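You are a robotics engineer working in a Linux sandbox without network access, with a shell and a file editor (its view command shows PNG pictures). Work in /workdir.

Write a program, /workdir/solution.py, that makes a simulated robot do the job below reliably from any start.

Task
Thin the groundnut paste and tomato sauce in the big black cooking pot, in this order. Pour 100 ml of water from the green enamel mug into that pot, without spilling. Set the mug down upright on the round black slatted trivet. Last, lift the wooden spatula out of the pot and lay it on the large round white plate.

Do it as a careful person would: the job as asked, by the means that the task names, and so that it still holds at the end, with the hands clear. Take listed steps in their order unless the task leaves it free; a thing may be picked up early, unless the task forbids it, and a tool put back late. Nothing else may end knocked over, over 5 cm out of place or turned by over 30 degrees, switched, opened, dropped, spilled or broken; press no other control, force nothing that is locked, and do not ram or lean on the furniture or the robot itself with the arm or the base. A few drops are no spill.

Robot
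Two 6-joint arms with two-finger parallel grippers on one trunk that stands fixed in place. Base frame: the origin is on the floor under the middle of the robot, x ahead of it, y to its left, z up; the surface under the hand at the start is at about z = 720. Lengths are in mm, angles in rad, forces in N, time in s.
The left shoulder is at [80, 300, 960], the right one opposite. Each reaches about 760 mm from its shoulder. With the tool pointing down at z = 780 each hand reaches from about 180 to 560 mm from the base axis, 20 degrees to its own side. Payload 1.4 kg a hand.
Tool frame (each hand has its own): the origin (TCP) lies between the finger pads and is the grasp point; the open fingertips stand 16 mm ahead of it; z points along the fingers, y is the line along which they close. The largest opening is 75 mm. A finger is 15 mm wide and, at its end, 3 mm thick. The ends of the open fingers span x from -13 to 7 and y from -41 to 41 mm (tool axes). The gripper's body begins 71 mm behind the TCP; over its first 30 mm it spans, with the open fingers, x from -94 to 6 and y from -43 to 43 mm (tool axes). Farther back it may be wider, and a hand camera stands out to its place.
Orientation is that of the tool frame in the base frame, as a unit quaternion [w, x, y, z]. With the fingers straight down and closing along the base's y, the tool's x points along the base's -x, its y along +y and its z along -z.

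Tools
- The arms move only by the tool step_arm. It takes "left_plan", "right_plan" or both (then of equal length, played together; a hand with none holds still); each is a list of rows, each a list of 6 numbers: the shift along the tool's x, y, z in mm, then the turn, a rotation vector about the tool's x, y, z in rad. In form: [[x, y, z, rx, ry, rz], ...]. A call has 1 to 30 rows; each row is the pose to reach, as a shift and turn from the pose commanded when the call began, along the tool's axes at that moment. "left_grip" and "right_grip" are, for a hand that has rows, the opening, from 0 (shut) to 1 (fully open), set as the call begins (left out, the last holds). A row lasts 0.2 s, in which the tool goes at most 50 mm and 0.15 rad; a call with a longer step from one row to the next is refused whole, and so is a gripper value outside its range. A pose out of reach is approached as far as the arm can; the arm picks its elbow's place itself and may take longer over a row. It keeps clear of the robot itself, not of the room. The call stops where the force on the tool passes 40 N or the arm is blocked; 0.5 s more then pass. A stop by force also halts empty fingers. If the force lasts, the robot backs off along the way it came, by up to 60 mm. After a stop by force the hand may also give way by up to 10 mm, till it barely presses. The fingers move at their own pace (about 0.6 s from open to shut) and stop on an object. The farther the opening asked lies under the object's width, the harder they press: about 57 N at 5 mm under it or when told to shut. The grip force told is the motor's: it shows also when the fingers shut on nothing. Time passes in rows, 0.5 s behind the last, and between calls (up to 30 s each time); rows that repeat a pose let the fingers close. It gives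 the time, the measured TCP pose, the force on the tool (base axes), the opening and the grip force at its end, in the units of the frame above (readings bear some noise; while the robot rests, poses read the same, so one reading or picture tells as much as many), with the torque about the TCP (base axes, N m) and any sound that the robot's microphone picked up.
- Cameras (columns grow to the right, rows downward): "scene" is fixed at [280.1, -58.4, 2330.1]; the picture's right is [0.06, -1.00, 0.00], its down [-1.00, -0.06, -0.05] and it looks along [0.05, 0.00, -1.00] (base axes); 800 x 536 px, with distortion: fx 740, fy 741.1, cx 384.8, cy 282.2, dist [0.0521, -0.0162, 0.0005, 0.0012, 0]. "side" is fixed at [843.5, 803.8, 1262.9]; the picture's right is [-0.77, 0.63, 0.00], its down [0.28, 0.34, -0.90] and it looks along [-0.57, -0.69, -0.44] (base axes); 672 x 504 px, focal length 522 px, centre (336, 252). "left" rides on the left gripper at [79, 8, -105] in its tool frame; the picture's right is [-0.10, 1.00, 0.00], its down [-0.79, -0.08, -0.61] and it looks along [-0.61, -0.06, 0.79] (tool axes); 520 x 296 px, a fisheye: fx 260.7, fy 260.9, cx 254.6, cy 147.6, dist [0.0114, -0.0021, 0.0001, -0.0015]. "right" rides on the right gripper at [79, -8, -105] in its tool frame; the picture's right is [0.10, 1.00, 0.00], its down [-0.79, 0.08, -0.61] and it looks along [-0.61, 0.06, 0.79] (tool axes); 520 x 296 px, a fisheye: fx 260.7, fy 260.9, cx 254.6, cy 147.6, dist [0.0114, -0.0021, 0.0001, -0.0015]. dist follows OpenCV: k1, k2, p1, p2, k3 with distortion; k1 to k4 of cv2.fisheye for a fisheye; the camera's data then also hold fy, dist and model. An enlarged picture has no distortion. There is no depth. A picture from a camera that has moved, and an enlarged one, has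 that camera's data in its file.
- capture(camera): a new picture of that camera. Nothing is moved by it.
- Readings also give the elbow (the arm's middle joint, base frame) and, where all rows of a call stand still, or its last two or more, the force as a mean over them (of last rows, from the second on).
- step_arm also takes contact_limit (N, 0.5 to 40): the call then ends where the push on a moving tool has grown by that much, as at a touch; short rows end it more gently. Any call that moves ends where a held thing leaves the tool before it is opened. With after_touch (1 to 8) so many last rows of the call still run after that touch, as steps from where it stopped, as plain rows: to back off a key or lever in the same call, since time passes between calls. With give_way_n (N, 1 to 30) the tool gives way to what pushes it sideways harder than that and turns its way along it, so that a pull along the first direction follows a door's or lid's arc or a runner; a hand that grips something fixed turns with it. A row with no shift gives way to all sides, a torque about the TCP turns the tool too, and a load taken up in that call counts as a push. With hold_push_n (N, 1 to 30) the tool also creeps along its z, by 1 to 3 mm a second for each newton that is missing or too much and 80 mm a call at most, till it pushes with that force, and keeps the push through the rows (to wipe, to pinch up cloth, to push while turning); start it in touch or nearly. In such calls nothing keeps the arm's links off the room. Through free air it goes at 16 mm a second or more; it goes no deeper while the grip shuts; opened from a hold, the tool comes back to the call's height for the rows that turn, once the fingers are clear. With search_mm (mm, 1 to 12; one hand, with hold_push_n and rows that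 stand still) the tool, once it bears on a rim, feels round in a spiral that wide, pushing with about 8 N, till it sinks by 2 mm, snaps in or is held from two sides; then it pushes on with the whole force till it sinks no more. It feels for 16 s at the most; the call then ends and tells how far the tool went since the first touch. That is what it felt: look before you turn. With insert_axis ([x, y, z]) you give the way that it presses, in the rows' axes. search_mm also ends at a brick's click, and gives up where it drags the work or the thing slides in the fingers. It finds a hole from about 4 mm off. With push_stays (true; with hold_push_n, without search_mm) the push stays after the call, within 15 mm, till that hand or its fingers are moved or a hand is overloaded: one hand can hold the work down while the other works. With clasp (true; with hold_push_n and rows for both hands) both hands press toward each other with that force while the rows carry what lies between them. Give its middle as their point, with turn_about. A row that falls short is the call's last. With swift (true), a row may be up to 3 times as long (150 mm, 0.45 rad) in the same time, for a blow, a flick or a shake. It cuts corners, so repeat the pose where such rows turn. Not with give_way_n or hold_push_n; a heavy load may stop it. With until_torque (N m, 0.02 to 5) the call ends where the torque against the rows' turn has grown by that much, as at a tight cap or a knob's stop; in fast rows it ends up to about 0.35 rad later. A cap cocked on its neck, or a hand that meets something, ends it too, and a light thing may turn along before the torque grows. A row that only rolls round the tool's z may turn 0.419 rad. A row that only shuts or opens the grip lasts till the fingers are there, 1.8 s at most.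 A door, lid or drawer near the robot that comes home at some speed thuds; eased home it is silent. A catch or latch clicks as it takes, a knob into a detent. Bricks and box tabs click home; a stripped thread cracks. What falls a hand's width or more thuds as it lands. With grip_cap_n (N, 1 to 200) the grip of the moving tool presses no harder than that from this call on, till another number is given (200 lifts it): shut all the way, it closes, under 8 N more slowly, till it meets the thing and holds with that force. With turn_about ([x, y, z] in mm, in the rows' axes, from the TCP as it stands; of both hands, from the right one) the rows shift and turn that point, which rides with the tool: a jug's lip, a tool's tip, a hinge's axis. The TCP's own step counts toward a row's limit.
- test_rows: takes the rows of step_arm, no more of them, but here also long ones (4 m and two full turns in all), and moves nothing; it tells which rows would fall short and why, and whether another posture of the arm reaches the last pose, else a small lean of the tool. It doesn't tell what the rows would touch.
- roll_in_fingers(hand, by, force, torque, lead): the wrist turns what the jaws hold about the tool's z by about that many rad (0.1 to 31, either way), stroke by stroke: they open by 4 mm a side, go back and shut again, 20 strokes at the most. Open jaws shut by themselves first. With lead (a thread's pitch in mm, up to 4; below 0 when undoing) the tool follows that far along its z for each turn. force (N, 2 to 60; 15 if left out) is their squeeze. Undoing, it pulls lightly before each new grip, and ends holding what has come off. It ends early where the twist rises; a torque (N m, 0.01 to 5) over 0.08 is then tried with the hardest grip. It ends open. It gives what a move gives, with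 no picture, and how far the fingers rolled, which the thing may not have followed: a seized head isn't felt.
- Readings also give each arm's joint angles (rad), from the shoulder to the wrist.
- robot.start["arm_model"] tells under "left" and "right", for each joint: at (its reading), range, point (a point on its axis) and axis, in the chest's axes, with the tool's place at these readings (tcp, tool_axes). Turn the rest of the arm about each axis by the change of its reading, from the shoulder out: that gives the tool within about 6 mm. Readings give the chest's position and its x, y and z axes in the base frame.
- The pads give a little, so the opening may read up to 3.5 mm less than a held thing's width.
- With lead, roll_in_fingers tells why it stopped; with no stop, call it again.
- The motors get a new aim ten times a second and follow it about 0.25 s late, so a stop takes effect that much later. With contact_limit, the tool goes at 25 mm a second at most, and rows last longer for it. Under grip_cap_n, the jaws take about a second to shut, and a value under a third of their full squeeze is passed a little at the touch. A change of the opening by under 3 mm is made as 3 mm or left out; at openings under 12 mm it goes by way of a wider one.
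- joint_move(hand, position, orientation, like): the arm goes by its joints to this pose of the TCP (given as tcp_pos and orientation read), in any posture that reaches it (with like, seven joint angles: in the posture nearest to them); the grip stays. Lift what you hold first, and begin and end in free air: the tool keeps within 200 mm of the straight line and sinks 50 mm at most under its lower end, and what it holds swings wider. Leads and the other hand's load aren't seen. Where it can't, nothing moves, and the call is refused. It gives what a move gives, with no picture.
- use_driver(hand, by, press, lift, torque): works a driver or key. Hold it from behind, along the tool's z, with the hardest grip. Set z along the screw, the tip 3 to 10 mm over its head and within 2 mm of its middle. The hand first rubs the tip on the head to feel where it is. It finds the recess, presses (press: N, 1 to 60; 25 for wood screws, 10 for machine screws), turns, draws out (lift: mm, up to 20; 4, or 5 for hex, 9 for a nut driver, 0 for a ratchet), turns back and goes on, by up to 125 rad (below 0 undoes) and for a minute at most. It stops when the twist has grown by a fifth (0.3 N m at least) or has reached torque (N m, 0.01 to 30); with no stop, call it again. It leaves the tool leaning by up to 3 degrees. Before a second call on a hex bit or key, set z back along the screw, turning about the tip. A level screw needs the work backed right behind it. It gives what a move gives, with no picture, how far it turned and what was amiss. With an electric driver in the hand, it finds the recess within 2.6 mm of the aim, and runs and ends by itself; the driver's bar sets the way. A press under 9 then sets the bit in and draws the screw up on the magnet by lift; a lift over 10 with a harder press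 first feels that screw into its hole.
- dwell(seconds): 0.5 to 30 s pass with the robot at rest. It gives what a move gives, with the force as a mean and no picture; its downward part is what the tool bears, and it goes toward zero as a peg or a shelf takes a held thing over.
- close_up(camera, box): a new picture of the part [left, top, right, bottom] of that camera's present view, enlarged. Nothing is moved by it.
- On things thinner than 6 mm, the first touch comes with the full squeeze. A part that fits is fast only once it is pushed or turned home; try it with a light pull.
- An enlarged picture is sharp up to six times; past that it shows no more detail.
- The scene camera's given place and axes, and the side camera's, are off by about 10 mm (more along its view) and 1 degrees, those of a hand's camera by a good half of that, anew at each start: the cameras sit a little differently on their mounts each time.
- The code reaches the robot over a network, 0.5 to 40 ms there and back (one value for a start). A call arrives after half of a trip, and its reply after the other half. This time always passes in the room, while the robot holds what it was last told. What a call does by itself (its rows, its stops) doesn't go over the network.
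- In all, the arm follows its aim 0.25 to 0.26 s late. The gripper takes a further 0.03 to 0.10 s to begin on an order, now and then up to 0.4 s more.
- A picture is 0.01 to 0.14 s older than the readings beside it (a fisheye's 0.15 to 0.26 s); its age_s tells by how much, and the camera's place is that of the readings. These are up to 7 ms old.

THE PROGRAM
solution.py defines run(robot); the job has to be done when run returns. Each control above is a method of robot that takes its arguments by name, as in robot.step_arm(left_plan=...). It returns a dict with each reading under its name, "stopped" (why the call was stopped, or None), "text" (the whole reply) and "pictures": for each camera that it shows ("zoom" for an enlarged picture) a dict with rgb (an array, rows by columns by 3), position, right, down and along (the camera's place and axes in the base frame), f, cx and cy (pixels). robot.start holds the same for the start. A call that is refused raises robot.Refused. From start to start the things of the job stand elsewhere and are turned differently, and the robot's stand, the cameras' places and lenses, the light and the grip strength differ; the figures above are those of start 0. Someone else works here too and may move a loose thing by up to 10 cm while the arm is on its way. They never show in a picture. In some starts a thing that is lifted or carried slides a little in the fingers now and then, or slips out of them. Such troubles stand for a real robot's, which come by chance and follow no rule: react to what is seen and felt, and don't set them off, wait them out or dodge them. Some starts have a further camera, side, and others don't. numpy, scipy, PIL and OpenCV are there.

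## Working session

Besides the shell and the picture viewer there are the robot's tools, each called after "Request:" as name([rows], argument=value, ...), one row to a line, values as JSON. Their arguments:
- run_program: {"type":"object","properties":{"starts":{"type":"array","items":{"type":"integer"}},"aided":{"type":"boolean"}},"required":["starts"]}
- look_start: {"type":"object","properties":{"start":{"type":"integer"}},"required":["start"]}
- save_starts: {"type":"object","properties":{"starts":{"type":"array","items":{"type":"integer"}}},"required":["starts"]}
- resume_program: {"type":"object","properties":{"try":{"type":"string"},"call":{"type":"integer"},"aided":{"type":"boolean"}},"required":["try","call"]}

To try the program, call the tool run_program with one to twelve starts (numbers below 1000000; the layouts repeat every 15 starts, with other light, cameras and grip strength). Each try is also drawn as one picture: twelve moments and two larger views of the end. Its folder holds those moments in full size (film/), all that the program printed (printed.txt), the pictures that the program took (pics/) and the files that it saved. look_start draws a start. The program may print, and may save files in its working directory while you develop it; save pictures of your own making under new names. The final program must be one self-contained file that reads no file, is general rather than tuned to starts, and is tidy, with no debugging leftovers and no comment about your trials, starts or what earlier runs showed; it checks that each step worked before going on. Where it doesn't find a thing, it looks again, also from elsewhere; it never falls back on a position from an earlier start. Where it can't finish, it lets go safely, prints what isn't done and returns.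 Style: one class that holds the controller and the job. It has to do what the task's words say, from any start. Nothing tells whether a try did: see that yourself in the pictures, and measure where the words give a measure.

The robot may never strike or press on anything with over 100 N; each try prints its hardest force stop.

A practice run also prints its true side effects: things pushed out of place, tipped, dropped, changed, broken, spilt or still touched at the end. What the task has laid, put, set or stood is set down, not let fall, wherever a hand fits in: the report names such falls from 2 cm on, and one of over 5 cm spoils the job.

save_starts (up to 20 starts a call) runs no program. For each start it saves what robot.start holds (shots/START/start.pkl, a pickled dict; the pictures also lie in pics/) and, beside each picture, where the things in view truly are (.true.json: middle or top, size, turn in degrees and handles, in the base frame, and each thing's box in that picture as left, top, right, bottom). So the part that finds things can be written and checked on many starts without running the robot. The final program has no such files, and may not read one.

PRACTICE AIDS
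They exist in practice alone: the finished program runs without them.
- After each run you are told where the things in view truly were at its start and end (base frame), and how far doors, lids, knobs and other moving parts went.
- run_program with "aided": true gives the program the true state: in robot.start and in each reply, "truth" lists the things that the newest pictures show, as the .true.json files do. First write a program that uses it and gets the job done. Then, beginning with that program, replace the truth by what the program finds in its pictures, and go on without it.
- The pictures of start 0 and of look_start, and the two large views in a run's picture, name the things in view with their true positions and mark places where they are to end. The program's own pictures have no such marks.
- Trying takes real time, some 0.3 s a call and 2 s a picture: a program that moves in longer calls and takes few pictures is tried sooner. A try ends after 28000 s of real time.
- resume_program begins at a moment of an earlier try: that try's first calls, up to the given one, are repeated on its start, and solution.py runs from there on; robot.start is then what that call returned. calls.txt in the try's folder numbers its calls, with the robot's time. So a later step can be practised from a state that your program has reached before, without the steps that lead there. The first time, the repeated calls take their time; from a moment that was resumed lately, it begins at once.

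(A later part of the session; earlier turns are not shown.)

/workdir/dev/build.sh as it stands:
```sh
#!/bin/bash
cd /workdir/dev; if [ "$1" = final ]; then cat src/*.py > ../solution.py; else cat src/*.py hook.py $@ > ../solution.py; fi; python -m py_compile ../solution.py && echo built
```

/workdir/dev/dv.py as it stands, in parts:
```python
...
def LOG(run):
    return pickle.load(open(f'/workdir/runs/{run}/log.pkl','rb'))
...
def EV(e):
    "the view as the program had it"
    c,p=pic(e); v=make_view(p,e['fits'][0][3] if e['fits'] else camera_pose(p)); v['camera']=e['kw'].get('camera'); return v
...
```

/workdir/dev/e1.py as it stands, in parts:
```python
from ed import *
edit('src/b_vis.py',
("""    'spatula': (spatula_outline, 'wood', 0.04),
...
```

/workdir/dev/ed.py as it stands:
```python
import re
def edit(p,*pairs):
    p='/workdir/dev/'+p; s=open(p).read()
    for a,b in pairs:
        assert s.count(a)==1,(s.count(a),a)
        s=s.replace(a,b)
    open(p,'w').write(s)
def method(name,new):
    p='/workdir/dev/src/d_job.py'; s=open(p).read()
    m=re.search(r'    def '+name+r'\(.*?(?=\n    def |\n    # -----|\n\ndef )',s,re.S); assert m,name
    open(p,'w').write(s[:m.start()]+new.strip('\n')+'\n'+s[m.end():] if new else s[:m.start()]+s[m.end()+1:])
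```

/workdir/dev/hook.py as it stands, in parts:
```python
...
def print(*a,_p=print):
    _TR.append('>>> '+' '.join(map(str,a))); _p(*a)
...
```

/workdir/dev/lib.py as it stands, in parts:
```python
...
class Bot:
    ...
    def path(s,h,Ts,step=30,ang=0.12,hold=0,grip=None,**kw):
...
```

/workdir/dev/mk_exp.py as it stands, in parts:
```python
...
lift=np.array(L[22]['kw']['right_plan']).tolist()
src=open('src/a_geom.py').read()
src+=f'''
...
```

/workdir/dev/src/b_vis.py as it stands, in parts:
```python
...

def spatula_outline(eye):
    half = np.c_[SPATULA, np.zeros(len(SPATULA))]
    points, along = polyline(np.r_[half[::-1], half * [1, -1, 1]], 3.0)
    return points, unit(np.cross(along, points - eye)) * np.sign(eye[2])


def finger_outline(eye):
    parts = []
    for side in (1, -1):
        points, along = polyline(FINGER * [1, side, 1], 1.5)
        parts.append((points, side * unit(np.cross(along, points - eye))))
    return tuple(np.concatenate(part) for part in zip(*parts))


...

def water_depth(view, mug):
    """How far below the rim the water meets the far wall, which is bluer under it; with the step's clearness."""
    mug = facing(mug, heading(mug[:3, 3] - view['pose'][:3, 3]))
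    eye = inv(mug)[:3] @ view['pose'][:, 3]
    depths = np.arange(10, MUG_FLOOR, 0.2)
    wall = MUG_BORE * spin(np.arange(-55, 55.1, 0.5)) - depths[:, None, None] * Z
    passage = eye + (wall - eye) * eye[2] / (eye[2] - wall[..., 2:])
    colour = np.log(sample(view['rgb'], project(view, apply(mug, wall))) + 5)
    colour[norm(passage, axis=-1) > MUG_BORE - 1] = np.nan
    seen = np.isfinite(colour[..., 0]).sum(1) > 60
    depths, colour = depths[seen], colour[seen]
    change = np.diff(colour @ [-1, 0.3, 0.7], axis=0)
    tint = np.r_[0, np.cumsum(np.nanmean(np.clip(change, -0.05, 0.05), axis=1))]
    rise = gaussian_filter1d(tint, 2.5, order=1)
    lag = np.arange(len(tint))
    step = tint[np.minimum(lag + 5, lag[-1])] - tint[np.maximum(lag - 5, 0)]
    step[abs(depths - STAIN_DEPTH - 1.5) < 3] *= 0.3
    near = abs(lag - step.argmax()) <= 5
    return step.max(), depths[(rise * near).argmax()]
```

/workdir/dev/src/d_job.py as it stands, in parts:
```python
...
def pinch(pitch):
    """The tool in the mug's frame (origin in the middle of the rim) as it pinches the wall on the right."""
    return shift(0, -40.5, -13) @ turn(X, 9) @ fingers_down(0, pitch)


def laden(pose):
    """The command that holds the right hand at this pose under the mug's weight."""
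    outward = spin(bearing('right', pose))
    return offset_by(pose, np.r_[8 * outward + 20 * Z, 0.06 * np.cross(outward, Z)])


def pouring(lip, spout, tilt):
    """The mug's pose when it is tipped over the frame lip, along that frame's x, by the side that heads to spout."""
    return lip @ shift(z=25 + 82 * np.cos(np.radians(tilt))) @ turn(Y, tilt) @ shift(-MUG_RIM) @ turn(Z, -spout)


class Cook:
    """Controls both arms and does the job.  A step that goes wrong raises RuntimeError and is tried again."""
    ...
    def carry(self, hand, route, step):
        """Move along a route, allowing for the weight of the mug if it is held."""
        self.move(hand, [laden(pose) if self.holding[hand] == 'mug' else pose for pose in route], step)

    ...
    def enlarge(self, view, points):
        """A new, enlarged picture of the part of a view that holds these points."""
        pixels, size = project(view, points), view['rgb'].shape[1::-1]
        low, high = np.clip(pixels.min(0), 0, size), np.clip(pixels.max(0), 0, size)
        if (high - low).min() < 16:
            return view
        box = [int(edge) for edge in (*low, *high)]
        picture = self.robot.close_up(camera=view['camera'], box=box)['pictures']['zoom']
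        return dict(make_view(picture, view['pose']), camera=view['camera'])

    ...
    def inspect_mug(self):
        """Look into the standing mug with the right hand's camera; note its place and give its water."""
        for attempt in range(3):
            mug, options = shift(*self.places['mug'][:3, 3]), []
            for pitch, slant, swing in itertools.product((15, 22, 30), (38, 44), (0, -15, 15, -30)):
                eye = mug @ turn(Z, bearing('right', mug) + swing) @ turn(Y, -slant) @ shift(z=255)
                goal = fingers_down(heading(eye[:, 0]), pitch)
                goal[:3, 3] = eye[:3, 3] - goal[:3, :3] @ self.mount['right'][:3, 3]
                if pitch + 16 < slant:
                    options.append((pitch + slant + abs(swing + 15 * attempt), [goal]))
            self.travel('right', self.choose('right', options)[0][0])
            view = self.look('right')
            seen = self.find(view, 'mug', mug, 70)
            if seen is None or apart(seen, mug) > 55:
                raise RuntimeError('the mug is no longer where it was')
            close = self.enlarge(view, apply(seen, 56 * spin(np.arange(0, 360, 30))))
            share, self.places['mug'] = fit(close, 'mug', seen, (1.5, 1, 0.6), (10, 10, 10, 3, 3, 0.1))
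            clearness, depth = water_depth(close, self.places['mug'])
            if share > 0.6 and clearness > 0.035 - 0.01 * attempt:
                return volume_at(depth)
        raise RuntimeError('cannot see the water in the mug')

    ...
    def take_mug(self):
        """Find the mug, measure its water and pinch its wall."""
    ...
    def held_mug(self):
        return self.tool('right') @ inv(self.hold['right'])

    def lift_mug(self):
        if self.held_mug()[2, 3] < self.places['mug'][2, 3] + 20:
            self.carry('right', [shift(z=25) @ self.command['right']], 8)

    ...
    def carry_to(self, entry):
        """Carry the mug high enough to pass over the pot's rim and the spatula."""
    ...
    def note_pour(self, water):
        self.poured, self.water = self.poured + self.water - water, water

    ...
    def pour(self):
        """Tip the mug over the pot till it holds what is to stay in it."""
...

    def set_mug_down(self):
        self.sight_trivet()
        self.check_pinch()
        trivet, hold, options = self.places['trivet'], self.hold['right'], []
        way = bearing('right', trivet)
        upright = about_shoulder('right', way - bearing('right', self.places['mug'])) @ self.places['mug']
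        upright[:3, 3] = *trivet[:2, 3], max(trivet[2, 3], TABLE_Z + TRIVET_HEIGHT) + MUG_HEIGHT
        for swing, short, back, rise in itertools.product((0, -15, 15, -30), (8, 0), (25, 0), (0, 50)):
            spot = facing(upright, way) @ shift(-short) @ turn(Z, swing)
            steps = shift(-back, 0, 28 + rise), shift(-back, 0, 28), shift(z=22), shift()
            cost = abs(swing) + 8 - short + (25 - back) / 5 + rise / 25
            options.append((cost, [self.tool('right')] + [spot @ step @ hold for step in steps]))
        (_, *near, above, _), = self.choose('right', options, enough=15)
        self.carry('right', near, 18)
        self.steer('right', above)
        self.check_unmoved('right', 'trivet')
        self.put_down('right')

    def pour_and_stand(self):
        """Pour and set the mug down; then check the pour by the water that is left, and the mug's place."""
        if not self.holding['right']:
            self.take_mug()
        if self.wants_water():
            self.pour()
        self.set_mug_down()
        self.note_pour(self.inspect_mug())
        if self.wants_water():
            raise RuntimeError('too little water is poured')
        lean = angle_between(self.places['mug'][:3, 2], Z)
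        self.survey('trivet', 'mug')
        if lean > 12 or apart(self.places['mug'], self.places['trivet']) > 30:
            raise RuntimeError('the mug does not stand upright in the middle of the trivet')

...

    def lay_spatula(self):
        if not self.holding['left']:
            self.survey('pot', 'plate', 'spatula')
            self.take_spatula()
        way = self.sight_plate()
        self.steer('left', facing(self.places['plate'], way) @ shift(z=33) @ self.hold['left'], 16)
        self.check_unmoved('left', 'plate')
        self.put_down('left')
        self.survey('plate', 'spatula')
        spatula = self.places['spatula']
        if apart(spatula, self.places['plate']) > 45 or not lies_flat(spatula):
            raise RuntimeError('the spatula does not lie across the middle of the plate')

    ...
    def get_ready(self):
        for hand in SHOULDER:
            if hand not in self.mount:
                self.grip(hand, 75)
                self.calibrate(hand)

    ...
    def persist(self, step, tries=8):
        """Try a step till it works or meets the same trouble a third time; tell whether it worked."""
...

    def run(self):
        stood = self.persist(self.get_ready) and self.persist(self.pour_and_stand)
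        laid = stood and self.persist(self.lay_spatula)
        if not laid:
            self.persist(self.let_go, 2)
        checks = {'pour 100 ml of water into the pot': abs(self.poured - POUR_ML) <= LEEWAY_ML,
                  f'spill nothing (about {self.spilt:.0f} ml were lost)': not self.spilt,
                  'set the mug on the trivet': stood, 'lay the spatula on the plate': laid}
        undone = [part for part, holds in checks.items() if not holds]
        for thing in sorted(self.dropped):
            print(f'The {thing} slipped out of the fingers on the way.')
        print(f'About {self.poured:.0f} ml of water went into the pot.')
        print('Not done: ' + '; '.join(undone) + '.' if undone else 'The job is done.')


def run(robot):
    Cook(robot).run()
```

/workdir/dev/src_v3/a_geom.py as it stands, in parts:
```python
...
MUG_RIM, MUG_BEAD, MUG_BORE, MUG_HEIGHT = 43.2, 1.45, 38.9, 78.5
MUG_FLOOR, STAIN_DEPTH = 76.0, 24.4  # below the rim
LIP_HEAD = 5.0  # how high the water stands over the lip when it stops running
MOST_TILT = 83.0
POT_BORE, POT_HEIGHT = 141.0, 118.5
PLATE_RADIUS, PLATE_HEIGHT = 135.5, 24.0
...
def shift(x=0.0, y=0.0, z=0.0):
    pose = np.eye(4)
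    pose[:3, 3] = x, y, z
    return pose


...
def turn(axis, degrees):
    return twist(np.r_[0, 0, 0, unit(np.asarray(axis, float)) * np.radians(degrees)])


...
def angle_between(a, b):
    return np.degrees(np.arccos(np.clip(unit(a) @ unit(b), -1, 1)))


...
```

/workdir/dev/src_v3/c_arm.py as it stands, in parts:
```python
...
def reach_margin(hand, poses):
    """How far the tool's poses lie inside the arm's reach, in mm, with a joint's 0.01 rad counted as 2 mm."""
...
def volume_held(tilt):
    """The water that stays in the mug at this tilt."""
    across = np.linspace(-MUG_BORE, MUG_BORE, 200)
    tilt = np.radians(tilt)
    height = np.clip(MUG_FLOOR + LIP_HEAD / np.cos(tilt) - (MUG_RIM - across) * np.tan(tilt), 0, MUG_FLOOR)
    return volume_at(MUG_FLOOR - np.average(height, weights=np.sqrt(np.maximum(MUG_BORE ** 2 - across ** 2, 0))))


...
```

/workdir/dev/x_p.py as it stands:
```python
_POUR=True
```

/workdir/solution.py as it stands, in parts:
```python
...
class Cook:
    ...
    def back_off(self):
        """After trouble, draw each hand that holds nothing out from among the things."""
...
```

Request:
run_program(starts=[105,106,108], aided=true)

```text
start 105: the program ran to its end; ended at 157 s after 90 calls; force stops 0; side effects: mug green tipped; spilled 10 ml or g; mug green is still touched; something was spilt; picture: runs/019_start105/film.png
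truly, at the start (base frame, mm): enamel mug middle [461.0, -278.0, 760.0], turned 17.0 degrees; black cooking pot middle [480.0, 18.0, 780.0], turned 180.0 degrees; trivet top [341.0, -513.0, 738.0], turned -13.0 degrees; wooden spatula middle [420.0, -55.0, 816.0], turned 64.0 degrees; dinner plate middle [366.0, 333.0, 732.0], turned -87.0 degrees; front left ring knob middle [617.0, -255.0, 767.0], turned to 0.0 degrees (shut 0.0, open 160.0); back left ring knob middle [617.0, -365.0, 767.0], turned to 0.0 degrees (shut 0.0, open 160.0); trivet middle [341.0, -513.0, 729.0], turned -13.0 degrees; groundnut bowl middle [625.0, 308.0, 754.0], turned 180.0 degrees; kitchen scale tare button middle [589.0, 448.0, 739.0], slid to -0.0 (shut 0.0, open 2.0); milk jug middle [615.0, 143.0, 770.0], turned -80.0 degrees; plastic jug middle [670.0, -423.0, 937.0], turned -4.0 degrees; back right ring knob middle [617.0, -500.0, 767.0], turned to 0.0 degrees (shut 0.0, open 160.0); left table drawer middle [484.0, 483.0, 616.0], slid to 0.0 (shut 0.0, open 320.0); groundnut paste middle [533.0, -22.0, 743.0]; large burner cap middle [758.0, -299.0, 830.0], turned -180.0 degrees
truly, at the end (base frame, mm): enamel mug middle [442.0, -315.0, 915.0], turned 42.0 degrees; black cooking pot middle [480.0, 18.0, 780.0], turned 180.0 degrees; trivet top [341.0, -513.0, 738.0], turned -13.0 degrees; wooden spatula middle [424.0, -52.0, 814.0], turned 64.0 degrees; dinner plate middle [366.0, 333.0, 732.0], turned -87.0 degrees; back left ring knob middle [617.0, -365.0, 767.0], turned to 0.0 degrees (shut 0.0, open 160.0); trivet middle [341.0, -513.0, 729.0], turned -13.0 degrees; plastic jug middle [670.0, -423.0, 937.0], turned -4.0 degrees; front left ring knob middle [617.0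, -255.0, 767.0], turned to 0.0 degrees (shut 0.0, open 160.0); back right ring knob middle [617.0, -500.0, 767.0], turned to 0.0 degrees (shut 0.0, open 160.0); large burner cap middle [758.0, -299.0, 830.0], turned -180.0 degrees; groundnut paste middle [533.0, -22.0, 743.0]; front right ring knob middle [617.0, -610.0, 767.0], turned to 0.0 degrees (shut 0.0, open 160.0); small burner cap middle [751.0, -562.0, 830.0], turned 180.0 degrees
truly, parts that move: front left ring knob turns from 0 (shut) to 160 (open) degrees: 0 at the start, 0 to 0 on the way, 0 at the end; back left ring knob turns from 0 (shut) to 160 (open) degrees: 0 at the start, 0 to 0 on the way, 0 at the end; kitchen scale tare button slides from 0 (shut) to 2 (open) mm: -0 at the start, -0 to -0 on the way, -0 at the end; back right ring knob turns from 0 (shut) to 160 (open) degrees: 0 at the start, 0 to 0 on the way, 0 at the end; left table drawer slides from 0 (shut) to 320 (open) mm: 0 at the start, 0 to 0 on the way, 0 at the end; front right ring knob turns from 0 (shut) to 160 (open) degrees: 0 at the start, 0 to 0 on the way, 0 at the end; right table drawer slides from 0 (shut) to 320 (open) mm: -0 at the start, -0 to -0 on the way, -0 at the end
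level 164.5
model 65.1
left 69.4
left 70.4
tilt 69.06780642393416

start 106: the program ran to its end; ended at 94 s after 64 calls; force stops 0; side effects: mug green is still touched; picture: runs/019_start106/film.png
truly, at the start (base frame, mm): enamel mug middle [414.0, -266.0, 760.0], turned 174.0 degrees; black cooking pot middle [480.0, 101.0, 780.0], turned 180.0 degrees; trivet top [352.0, -481.0, 738.0], turned -27.0 degrees; wooden spatula middle [420.0, 28.0, 816.0], turned 64.0 degrees; dinner plate middle [410.0, 401.0, 732.0], turned 180.0 degrees; trivet middle [352.0, -481.0, 729.0], turned -27.0 degrees; front left ring knob middle [617.0, -255.0, 767.0], turned to 0.0 degrees (shut 0.0, open 160.0); back left ring knob middle [617.0, -365.0, 767.0], turned to 0.0 degrees (shut 0.0, open 160.0); milk jug middle [615.0, 226.0, 770.0], turned -80.0 degrees; groundnut bowl middle [625.0, 391.0, 754.0], turned 180.0 degrees; plastic jug middle [670.0, -423.0, 937.0], turned -4.0 degrees; groundnut paste middle [533.0, 61.0, 743.0]; back right ring knob middle [617.0, -500.0, 767.0], turned to 0.0 degrees (shut 0.0, open 160.0); kitchen scale tare button middle [589.0, 531.0, 739.0], slid to -0.0 (shut 0.0, open 2.0); large burner cap middle [758.0, -299.0, 830.0], turned -180.0 degrees; salt dish middle [735.0, 221.0, 743.0], turned 180.0 degrees
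truly, at the end (base frame, mm): enamel mug middle [340.0, -481.0, 803.0], turned -172.0 degrees; black cooking pot middle [480.0, 101.0, 780.0], turned 180.0 degrees; trivet top [352.0, -481.0, 738.0], turned -27.0 degrees; wooden spatula middle [423.0, 30.0, 815.0], turned 64.0 degrees; dinner plate middle [410.0, 401.0, 732.0], turned 180.0 degrees; trivet middle [352.0, -481.0, 729.0], turned -27.0 degrees; groundnut bowl middle [625.0, 391.0, 754.0], turned 180.0 degrees; back right ring knob middle [617.0, -500.0, 767.0], turned to 0.0 degrees (shut 0.0, open 160.0); milk jug middle [615.0, 226.0, 770.0], turned -80.0 degrees; front right ring knob middle [617.0, -610.0, 767.0], turned to 0.0 degrees (shut 0.0, open 160.0); back left ring knob middle [617.0, -365.0, 767.0], turned to 0.0 degrees (shut 0.0, open 160.0); kitchen scale tare button middle [589.0, 531.0, 739.0], slid to -0.0 (shut 0.0, open 2.0); mortar middle [775.0, 366.0, 765.0], turned 180.0 degrees; plastic jug middle [670.0, -423.0, 937.0], turned -4.0 degrees; salt dish middle [735.0, 221.0, 743.0], turned 180.0 degrees; front left ring knob middle [617.0, -255.0, 767.0], turned to 0.0 degrees (shut 0.0, open 160.0)
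truly, parts that move: front left ring knob turns from 0 (shut) to 160 (open) degrees: 0 at the start, 0 to 0 on the way, 0 at the end; back left ring knob turns from 0 (shut) to 160 (open) degrees: 0 at the start, 0 to 0 on the way, 0 at the end; back right ring knob turns from 0 (shut) to 160 (open) degrees: 0 at the start, 0 to 0 on the way, 0 at the end; kitchen scale tare button slides from 0 (shut) to 2 (open) mm: -0 at the start, -0 to -0 on the way, -0 at the end; front right ring knob turns from 0 (shut) to 160 (open) degrees: 0 at the start, 0 to 0 on the way, 0 at the end
level 167.3
model 65.8
Traceback (most recent call last):
  File "solution.py", line 1241, in run
    try: Cook(_Proxy(robot)).run()
         ~~~~~~~~~~~~~~~~~~~~~~~^^
  File "solution.py", line 1251, in _run
    self.pour(); print('model',round(self.water,1)); self.set_mug_down(); print('left',round(self.inspect_mug(),1)); self.water=None; self.take_mug(); print('left',round(self.water,1))
                                                     ~~~~~~~~~~~~~~~~~^^
  File "solution.py", line 1018, in set_mug_down
    self.check_unmoved('right', 'trivet')
    ~~~~~~~~~~~~~~~~~~^^^^^^^^^^^^^^^^^^^
  File "solution.py", line 757, in check_unmoved
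    raise RuntimeError(f'the {thing} is no longer where it was')
RuntimeError: the trivet is no longer where it was

start 108: the program ran to its end; ended at 161 s after 93 calls; force stops 0; side effects: mug green tipped; mug green is still touched; picture: runs/019_start108/film.png
truly, at the start (base frame, mm): enamel mug middle [405.0, -264.0, 760.0], turned 180.0 degrees; black cooking pot middle [430.0, 16.0, 780.0], turned 180.0 degrees; trivet top [460.0, -508.0, 738.0], turned 109.0 degrees; wooden spatula middle [370.0, -57.0, 816.0], turned 64.0 degrees; dinner plate middle [336.0, 423.0, 732.0], turned 89.0 degrees; front left ring knob middle [567.0, -255.0, 767.0], turned to 0.0 degrees (shut 0.0, open 160.0); back left ring knob middle [567.0, -365.0, 767.0], turned to 0.0 degrees (shut 0.0, open 160.0); groundnut bowl middle [575.0, 306.0, 754.0], turned 180.0 degrees; kitchen scale tare button middle [539.0, 446.0, 739.0], slid to -0.0 (shut 0.0, open 2.0); milk jug middle [565.0, 141.0, 770.0], turned -80.0 degrees; plastic jug middle [620.0, -423.0, 937.0], turned -4.0 degrees; trivet middle [460.0, -508.0, 729.0], turned 109.0 degrees; back right ring knob middle [567.0, -500.0, 767.0], turned to 0.0 degrees (shut 0.0, open 160.0); large burner cap middle [708.0, -299.0, 830.0], turned -180.0 degrees; groundnut paste middle [483.0, -24.0, 743.0]; left table drawer middle [434.0, 483.0, 616.0], slid to 0.0 (shut 0.0, open 320.0)
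truly, at the end (base frame, mm): enamel mug middle [415.0, -328.0, 918.0], turned -144.0 degrees; black cooking pot middle [430.0, 16.0, 780.0], turned 180.0 degrees; trivet top [460.0, -508.0, 738.0], turned 109.0 degrees; wooden spatula middle [373.0, -55.0, 815.0], turned 64.0 degrees; dinner plate middle [336.0, 423.0, 732.0], turned 89.0 degrees; plastic jug middle [620.0, -423.0, 937.0], turned -4.0 degrees; back left ring knob middle [567.0, -365.0, 767.0], turned to 0.0 degrees (shut 0.0, open 160.0); front left ring knob middle [567.0, -255.0, 767.0], turned to 0.0 degrees (shut 0.0, open 160.0); trivet middle [460.0, -508.0, 729.0], turned 109.0 degrees; back right ring knob middle [567.0, -500.0, 767.0], turned to 0.0 degrees (shut 0.0, open 160.0); large burner cap middle [708.0, -299.0, 830.0], turned -180.0 degrees; front right ring knob middle [567.0, -610.0, 767.0], turned to 0.0 degrees (shut 0.0, open 160.0); groundnut paste middle [483.0, -24.0, 743.0]; small burner cap middle [701.0, -562.0, 830.0], turned 180.0 degrees; kitchen scale tare button middle [539.0, 446.0, 739.0], slid to -0.0 (shut 0.0, open 2.0)
truly, parts that move: front left ring knob turns from 0 (shut) to 160 (open) degrees: 0 at the start, 0 to 0 on the way, 0 at the end; back left ring knob turns from 0 (shut) to 160 (open) degrees: 0 at the start, 0 to 0 on the way, 0 at the end; kitchen scale tare button slides from 0 (shut) to 2 (open) mm: -0 at the start, -0 to -0 on the way, -0 at the end; back right ring knob turns from 0 (shut) to 160 (open) degrees: 0 at the start, 0 to 0 on the way, 0 at the end; left table drawer slides from 0 (shut) to 320 (open) mm: 0 at the start, 0 to 0 on the way, 0 at the end; front right ring knob turns from 0 (shut) to 160 (open) degrees: 0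 at the start, 0 to 0 on the way, 0 at the end
level 149.3
model 50.1
left 49.4
left 48.5
tilt 69.30501937994981
```

```bash
cd /workdir/dev; python - <<'EOF'
from dv import *
L=LOG('018_start106')
for e in L[-4:]: print(e['who'],e['name'],e['rep'].get('right_joint angles'),[l[:200] for l in e['rep']['text'].split('\n') if 'reach' in l])
best=[]
for x,y,h,sp,z in itertools.product((380,420,460),(-330,-280,-230),(70,85,100,115,130),(80,92,105,120,135),(780,820)):
    lip=shift(x,y,z)@turn(Z,h)
    best.append((min(reach_margin('right',laden(pouring(lip,sp,t)@pinch(35))) for t in (10,40,70,90,104)),x,y,h,sp,z))
print(sorted(best)[-3:])
EOF
```

```text
carry step_arm [0.311, 0.152, 0.0, 2.901, -1.468, 2.32, -0.642] ['right hand out of reach, approached as far as the arm can: row 17 (row 17: joint 4 at its end (1 is at the shoulder); short by 3.0 mm and 0.035 rad)']
wait step_arm [0.311, 0.152, 0.0, 2.901, -1.468, 2.32, -0.642] []
carry step_arm [0.314, 0.152, 0.0, 2.901, -1.48, 2.32, -0.66] ['right hand out of reach, approached as far as the arm can: row 2 (row 2: joint 4 at its end (1 is at the shoulder); short by 4.0 mm and 0.035 rad)']
 dwell [0.316, 0.152, 0.0, 2.902, -1.48, 2.32, -0.66] []
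[(np.float64(14.407599831467532), 460, -280, 100, 80, 820), (np.float64(17.543514185684117), 460, -330, 85, 80, 820), (np.float64(21.109033939318735), 460, -230, 100, 80, 820)]
```

```bash
cd /workdir/dev; cat > x_dump.py <<'EOF'

# ======== calibration: empty the mug on the table (practice only)
def _run(self):
    self.get_ready(); self.take_mug(); print('level',round(self.water,1))
    if _POUR:
        self.pour(); print('model',round(self.water,1)); self.persist(self.set_mug_down); print('left',round(self.inspect_mug(),1)); self.water=None; self.take_mug(); print('left',round(self.water,1))
    self.lift_mug()
    lip=shift(460,-240,820)@turn(Z,100)
    self.carry_to(pouring(lip,80,10))
    for t in (40,60,80,90,97,104):
        with contextlib.suppress(RuntimeError): self.carry('right',[pouring(lip,80,t)@self.hold['right']],8)
    self.robot.dwell(seconds=15); print('tilt',angle_between(self.held_mug()[:3,2],Z))
Cook.run=_run
EOF
echo "_POUR=False" > x_p.py; ./build.sh x_dump.py x_p.py
```

```text
built
```

Request:
run_program(starts=[108], aided=true)

```text
start 108: the program ran to its end; ended at 62 s after 27 calls; force stops 0; side effects: mug green tipped; spilled 146 ml or g; mug green is still touched; spatula was dragged, not carried; something was spilt; picture: runs/020_start108/film.png
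truly, at the start (base frame, mm): enamel mug middle [405.0, -264.0, 760.0], turned 180.0 degrees; black cooking pot middle [430.0, 16.0, 780.0], turned 180.0 degrees; trivet top [460.0, -508.0, 738.0], turned 109.0 degrees; wooden spatula middle [370.0, -57.0, 816.0], turned 64.0 degrees; dinner plate middle [336.0, 423.0, 732.0], turned 89.0 degrees; front left ring knob middle [567.0, -255.0, 767.0], turned to 0.0 degrees (shut 0.0, open 160.0); back left ring knob middle [567.0, -365.0, 767.0], turned to 0.0 degrees (shut 0.0, open 160.0); groundnut bowl middle [575.0, 306.0, 754.0], turned 180.0 degrees; kitchen scale tare button middle [539.0, 446.0, 739.0], slid to -0.0 (shut 0.0, open 2.0); milk jug middle [565.0, 141.0, 770.0], turned -80.0 degrees; plastic jug middle [620.0, -423.0, 937.0], turned -4.0 degrees; trivet middle [460.0, -508.0, 729.0], turned 109.0 degrees; back right ring knob middle [567.0, -500.0, 767.0], turned to 0.0 degrees (shut 0.0, open 160.0); large burner cap middle [708.0, -299.0, 830.0], turned -180.0 degrees; groundnut paste middle [483.0, -24.0, 743.0]; left table drawer middle [434.0, 483.0, 616.0], slid to 0.0 (shut 0.0, open 320.0)
truly, at the end (base frame, mm): enamel mug middle [446.0, -257.0, 894.0], turned -173.0 degrees; black cooking pot middle [430.0, 16.0, 780.0], turned 180.0 degrees; trivet top [460.0, -508.0, 738.0], turned 109.0 degrees; wooden spatula middle [400.0, -23.0, 799.0], turned 65.0 degrees; dinner plate middle [336.0, 423.0, 732.0], turned 89.0 degrees; front left ring knob middle [567.0, -255.0, 767.0], turned to 0.0 degrees (shut 0.0, open 160.0); back left ring knob middle [567.0, -365.0, 767.0], turned to 0.0 degrees (shut 0.0, open 160.0); plastic jug middle [620.0, -423.0, 937.0], turned -4.0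 degrees; large burner cap middle [708.0, -299.0, 830.0], turned -180.0 degrees; groundnut paste middle [483.0, -24.0, 743.0]; back right ring knob middle [567.0, -500.0, 767.0], turned to 0.0 degrees (shut 0.0, open 160.0); trivet middle [460.0, -508.0, 729.0], turned 109.0 degrees; pan support middle [841.0, -295.0, 828.0], turned 180.0 degrees; lid middle [835.0, -109.0, 823.0], turned -100.0 degrees; groundnut paste jar middle [835.0, -109.0, 775.0], turned -100.0 degrees; small burner cap middle [701.0, -562.0, 830.0], turned 180.0 degrees
truly, parts that move: front left ring knob turns from 0 (shut) to 160 (open) degrees: 0 at the start, 0 to 0 on the way, 0 at the end; back left ring knob turns from 0 (shut) to 160 (open) degrees: 0 at the start, 0 to 0 on the way, 0 at the end; kitchen scale tare button slides from 0 (shut) to 2 (open) mm: -0 at the start, -0 to -0 on the way, -0 at the end; back right ring knob turns from 0 (shut) to 160 (open) degrees: 0 at the start, 0 to 0 on the way, 0 at the end; left table drawer slides from 0 (shut) to 320 (open) mm: 0 at the start, 0 to 0 on the way, 0 at the end; front right ring knob turns from 0 (shut) to 160 (open) degrees: 0 at the start, 0 to 0 on the way, 0 at the end
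level 148.3
tilt 103.67264821915539
```

```bash
cd /workdir/dev; for r in 019_start105 016_start8 019_start108; do awk '/capture/ && /ula\[/{match($0,/ula\[[^]]*\]/); u=substr($0,RSTART,RLENGTH); if(u!=p) print $1,$2,u; p=u} /TILT/{print "   "$2}' ../runs/$r/trace.txt | tr -s ' \n' ' '; echo; done
```

```text
3 get_ready/calibrate ula[420 -55 816] 28.45@146 28.62@147 41.28@148 33 pour/_stm2/see_tipped_mug ula[421 -55 816] 54.94@149 36 pour/_stm2/see_tipped_mug ula[422 -53 815] 64.35@152 39 pour/_stm2/see_tipped_mug ula[423 -52 814] 66.81@152 42 pour/_stm2/see_tipped_mug ula[424 -52 814] 66.82@152 
3 get_ready/calibrate ula[429 37 816] 27.22@134 27.54@134 40.63@136 54.79@140 41 pour/_stm2/see_tipped_mug ula[430 38 815] 60.73@141 44 pour/_stm2/see_tipped_mug ula[431 38 815] 62.30@142 63.37@142 63.26@142 31.52@137 31.76@134 31.85@137 31.78@135 45.14@139 59.17@141 86 pour/_stm2/see_tipped_mug ula[431 39 815] 67.25@142 89 pour/_stm2/see_tipped_mug ula[432 39 815] 69.10@143 92 pour/_stm2/see_tipped_mug ula[432 39 814] 69.74@143 69.79@143 
3 get_ready/calibrate ula[370 -57 816] 28.88@139 29.19@141 42.68@141 56.12@143 36 pour/_stm2/see_tipped_mug ula[372 -56 815] 66.87@142 39 pour/_stm2/see_tipped_mug ula[373 -55 815] 69.83@143 70.53@143 70.46@143 
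```

```bash
cd /workdir/dev; cp -r src src_v4; cat > e7.py <<'EOF'
from ed import *
method('persist','''
    def persist(self, step, tries=8):
        """Try a step till it works or meets the same trouble a third time; tell whether it worked."""
        troubles = []
        for _ in range(tries):
            try:
                if troubles:
                    self.back_off()
                step()
                return True
            except Exception as trouble:  # whatever it is, the hands must not be left as they are
                print(f'Trouble: {trouble}.')
                troubles.append(str(trouble))
            if troubles.count(troubles[-1]) == 3:
                break
        return False
''')
EOF
python e7.py; ./build.sh final; cd ..; awk 'length>120{print FILENAME": "FNR": "length}' solution.py; python -m pyflakes solution.py 2>&1 | head; python - <<'EOF'
import ast,re
s=open('/workdir/solution.py').read(); t=ast.parse(s)
names=[n.name for n in ast.walk(t) if isinstance(n,ast.FunctionDef)]+[x.id for n in t.body if isinstance(n,ast.Assign) for tt in n.targets for x in ast.walk(tt) if isinstance(x,ast.Name)]
print([n for n in names if len(re.findall(r'\b'+n+r'\b',s))<2])
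print([n.name for n in ast.walk(t) if isinstance(n,ast.FunctionDef) and not ast.get_docstring(n) and n.end_lineno-n.lineno>4])
print(len(s.split('\n')))
EOF
```

```text
built
python3.13: No module named pyflakes
['__init__']
['finger_outline', 'outline', '__init__', 'set_mug_down', 'lay_spatula', 'run']
1185
```

```bash
cd /workdir/dev; cat > t_wat.py <<'EOF'
from dv import *
import inspect,os
src=open('src/b_vis.py').read(); src=src[src.index('def water_depth'):].replace('def water_depth','def wd2').replace("    return step.max(), depths[(rise * near).argmax()]","    far=abs(lag-step.argmax())>15\n    return step.max(), depths[(rise * near).argmax()], step[far].max(), depths[far][step[far].argmax()]")
exec(src)
for r in sys.argv[1:]:
    r=os.path.basename(r); L=LOG(r); o=[]
    for e in L:
        if e['name']=='close_up' and 'inspect_mug' in e['who']:
            o.append('%.3f@%.1f (%.3f@%.0f)'%wd2(EV(e),e['fits'][0][2]))
    print(r,*o,sep='  ')
EOF
python t_wat.py ../runs/013* ../runs/012* ../runs/016* ../runs/019*; python -c "
from dv import *
print([(t,round(volume_held(t),1)) for t in (60,65,70,75,80,83,86,88)])"
```

```text
013_start105  0.083@41.4 (0.031@29)  0.093@61.4 (0.035@29)
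013_start106  0.093@40.8 (0.031@29)  0.104@62.6 (0.028@29)
013_start107  0.081@45.8 (0.024@29)  0.080@66.2 (0.036@29)
013_start108  0.080@44.6 (0.038@29)  0.096@64.6 (0.034@29)
013_start110  0.088@40.0 (0.034@29)  0.090@61.0 (0.023@29)
013_start112  0.089@47.2 (0.032@29)  0.133@68.6 (0.023@29)
012_start10  0.078@44.8 (0.017@29)  0.076@65.4 (0.035@29)
012_start12  0.075@41.4 (0.018@29)  0.081@63.0 (0.037@29)
012_start13  0.087@47.6 (0.023@29)
012_start14  0.094@39.0 (0.030@29)  0.100@61.0 (0.034@29)
012_start6  0.091@43.0 (0.032@29)  0.104@63.8 (0.031@29)
012_start7  0.110@39.6 (0.026@29)  0.112@39.6 (0.026@29)  0.101@61.8 (0.031@29)
012_start8  0.096@43.8 (0.025@29)  0.078@64.2 (0.027@29)
016_start11  0.090@42.8 (0.031@29)
016_start4  0.083@47.0 (0.031@29)  0.080@47.0 (0.031@29)  0.063@67.6 (0.034@29)
016_start6  0.090@43.0 (0.034@29)  0.109@64.2 (0.021@29)
016_start8  0.096@43.8 (0.028@29)  0.080@64.4 (0.033@29)
019_start105  0.083@41.4 (0.030@29)  0.095@61.4 (0.032@29)  0.087@61.2 (0.020@29)
019_start106  0.093@40.8 (0.030@29)
019_start108  0.080@44.6 (0.038@29)  0.092@65.6 (0.035@29)  0.099@65.8 (0.026@29)
[(60, np.float64(97.3)), (65, np.float64(73.1)), (70, np.float64(52.1)), (75, np.float64(34.2)), (80, np.float64(19.3)), (83, np.float64(11.9)), (86, np.float64(5.8)), (88, np.float64(2.6))]
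```

```bash
cd /workdir/dev; cat > e8.py <<'EOF'
from ed import *
edit('src/b_vis.py',
("    step[abs(depths - STAIN_DEPTH - 1.5) < 3] *= 0.3\n","    step[abs(depths - STAIN_DEPTH) < 5.5] *= 0.3\n"),
('''def spatula_outline(eye):
''','''def spatula_outline(eye):
    """Points on the spatula's edge, and the way in which the picture brightens at each, as seen from eye."""
'''),
('''def finger_outline(eye):
''','''def finger_outline(eye):
    """The same for the two open fingers."""
'''))
edit('src/a_geom.py',("MUG_FLOOR, STAIN_DEPTH = 76.0, 24.4  # below the rim","MUG_FLOOR, STAIN_DEPTH = 76.0, 26.5  # below the rim: the inner floor, and a stained ring that is not the water's edge"),
("MOST_TILT = 83.0\n","MOST_TILT = 83.0  # as far as the wrist tips the mug\n"))
edit('src/d_job.py',
("clearness > 0.035 - 0.01 * attempt","clearness > 0.045 - 0.01 * attempt"),
("""        self.note_pour(self.inspect_mug())
""","""        with contextlib.suppress(RuntimeError):  # if the water does not show, the measure by the tilt stands
            self.note_pour(self.inspect_mug())
"""),
('''    def set_mug_down(self):
''','''    def set_mug_down(self):
        """Stand the mug on the middle of the trivet, as upright in the fingers as when it was taken."""
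'''),
('''    def lay_spatula(self):
''','''    def lay_spatula(self):
        """Take the spatula, lay it across the plate, and check that it lies there."""
'''),
('''    def run(self):
''','''    def run(self):
        """Do the steps in their order and tell what came of them."""
'''))
EOF
python e8.py; python t_wat.py ../runs/013* ../runs/012* ../runs/016* | awk '{print}' | cut -c1-110 | head -20; ./build.sh
```

```text
013_start105  0.083@41.4 (0.016@27)  0.093@61.4 (0.018@55)
013_start106  0.093@40.8 (0.017@27)  0.104@62.6 (0.016@27)
013_start107  0.081@45.8 (0.019@27)  0.080@66.2 (0.017@27)
013_start108  0.080@44.6 (0.017@27)  0.096@64.6 (0.017@27)
013_start110  0.088@40.0 (0.025@11)  0.090@61.0 (0.020@11)
013_start112  0.089@47.2 (0.017@27)  0.133@68.6 (0.015@27)
012_start10  0.078@44.8 (0.014@27)  0.076@65.4 (0.018@27)
012_start12  0.075@41.4 (0.016@26)  0.081@63.0 (0.017@27)
012_start13  0.087@47.6 (0.020@27)
012_start14  0.094@39.0 (0.016@27)  0.100@61.0 (0.017@27)
012_start6  0.091@43.0 (0.016@27)  0.104@63.8 (0.018@27)
012_start7  0.110@39.6 (0.016@27)  0.112@39.6 (0.016@27)  0.101@61.8 (0.018@54)
012_start8  0.096@43.8 (0.017@27)  0.078@64.2 (0.019@27)
016_start11  0.090@42.8 (0.016@27)
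016_start4  0.083@47.0 (0.016@27)  0.080@47.0 (0.016@27)  0.063@67.6 (0.017@27)
016_start6  0.090@43.0 (0.016@27)  0.109@64.2 (0.020@27)
016_start8  0.096@43.8 (0.016@27)  0.080@64.4 (0.017@27)
built
```

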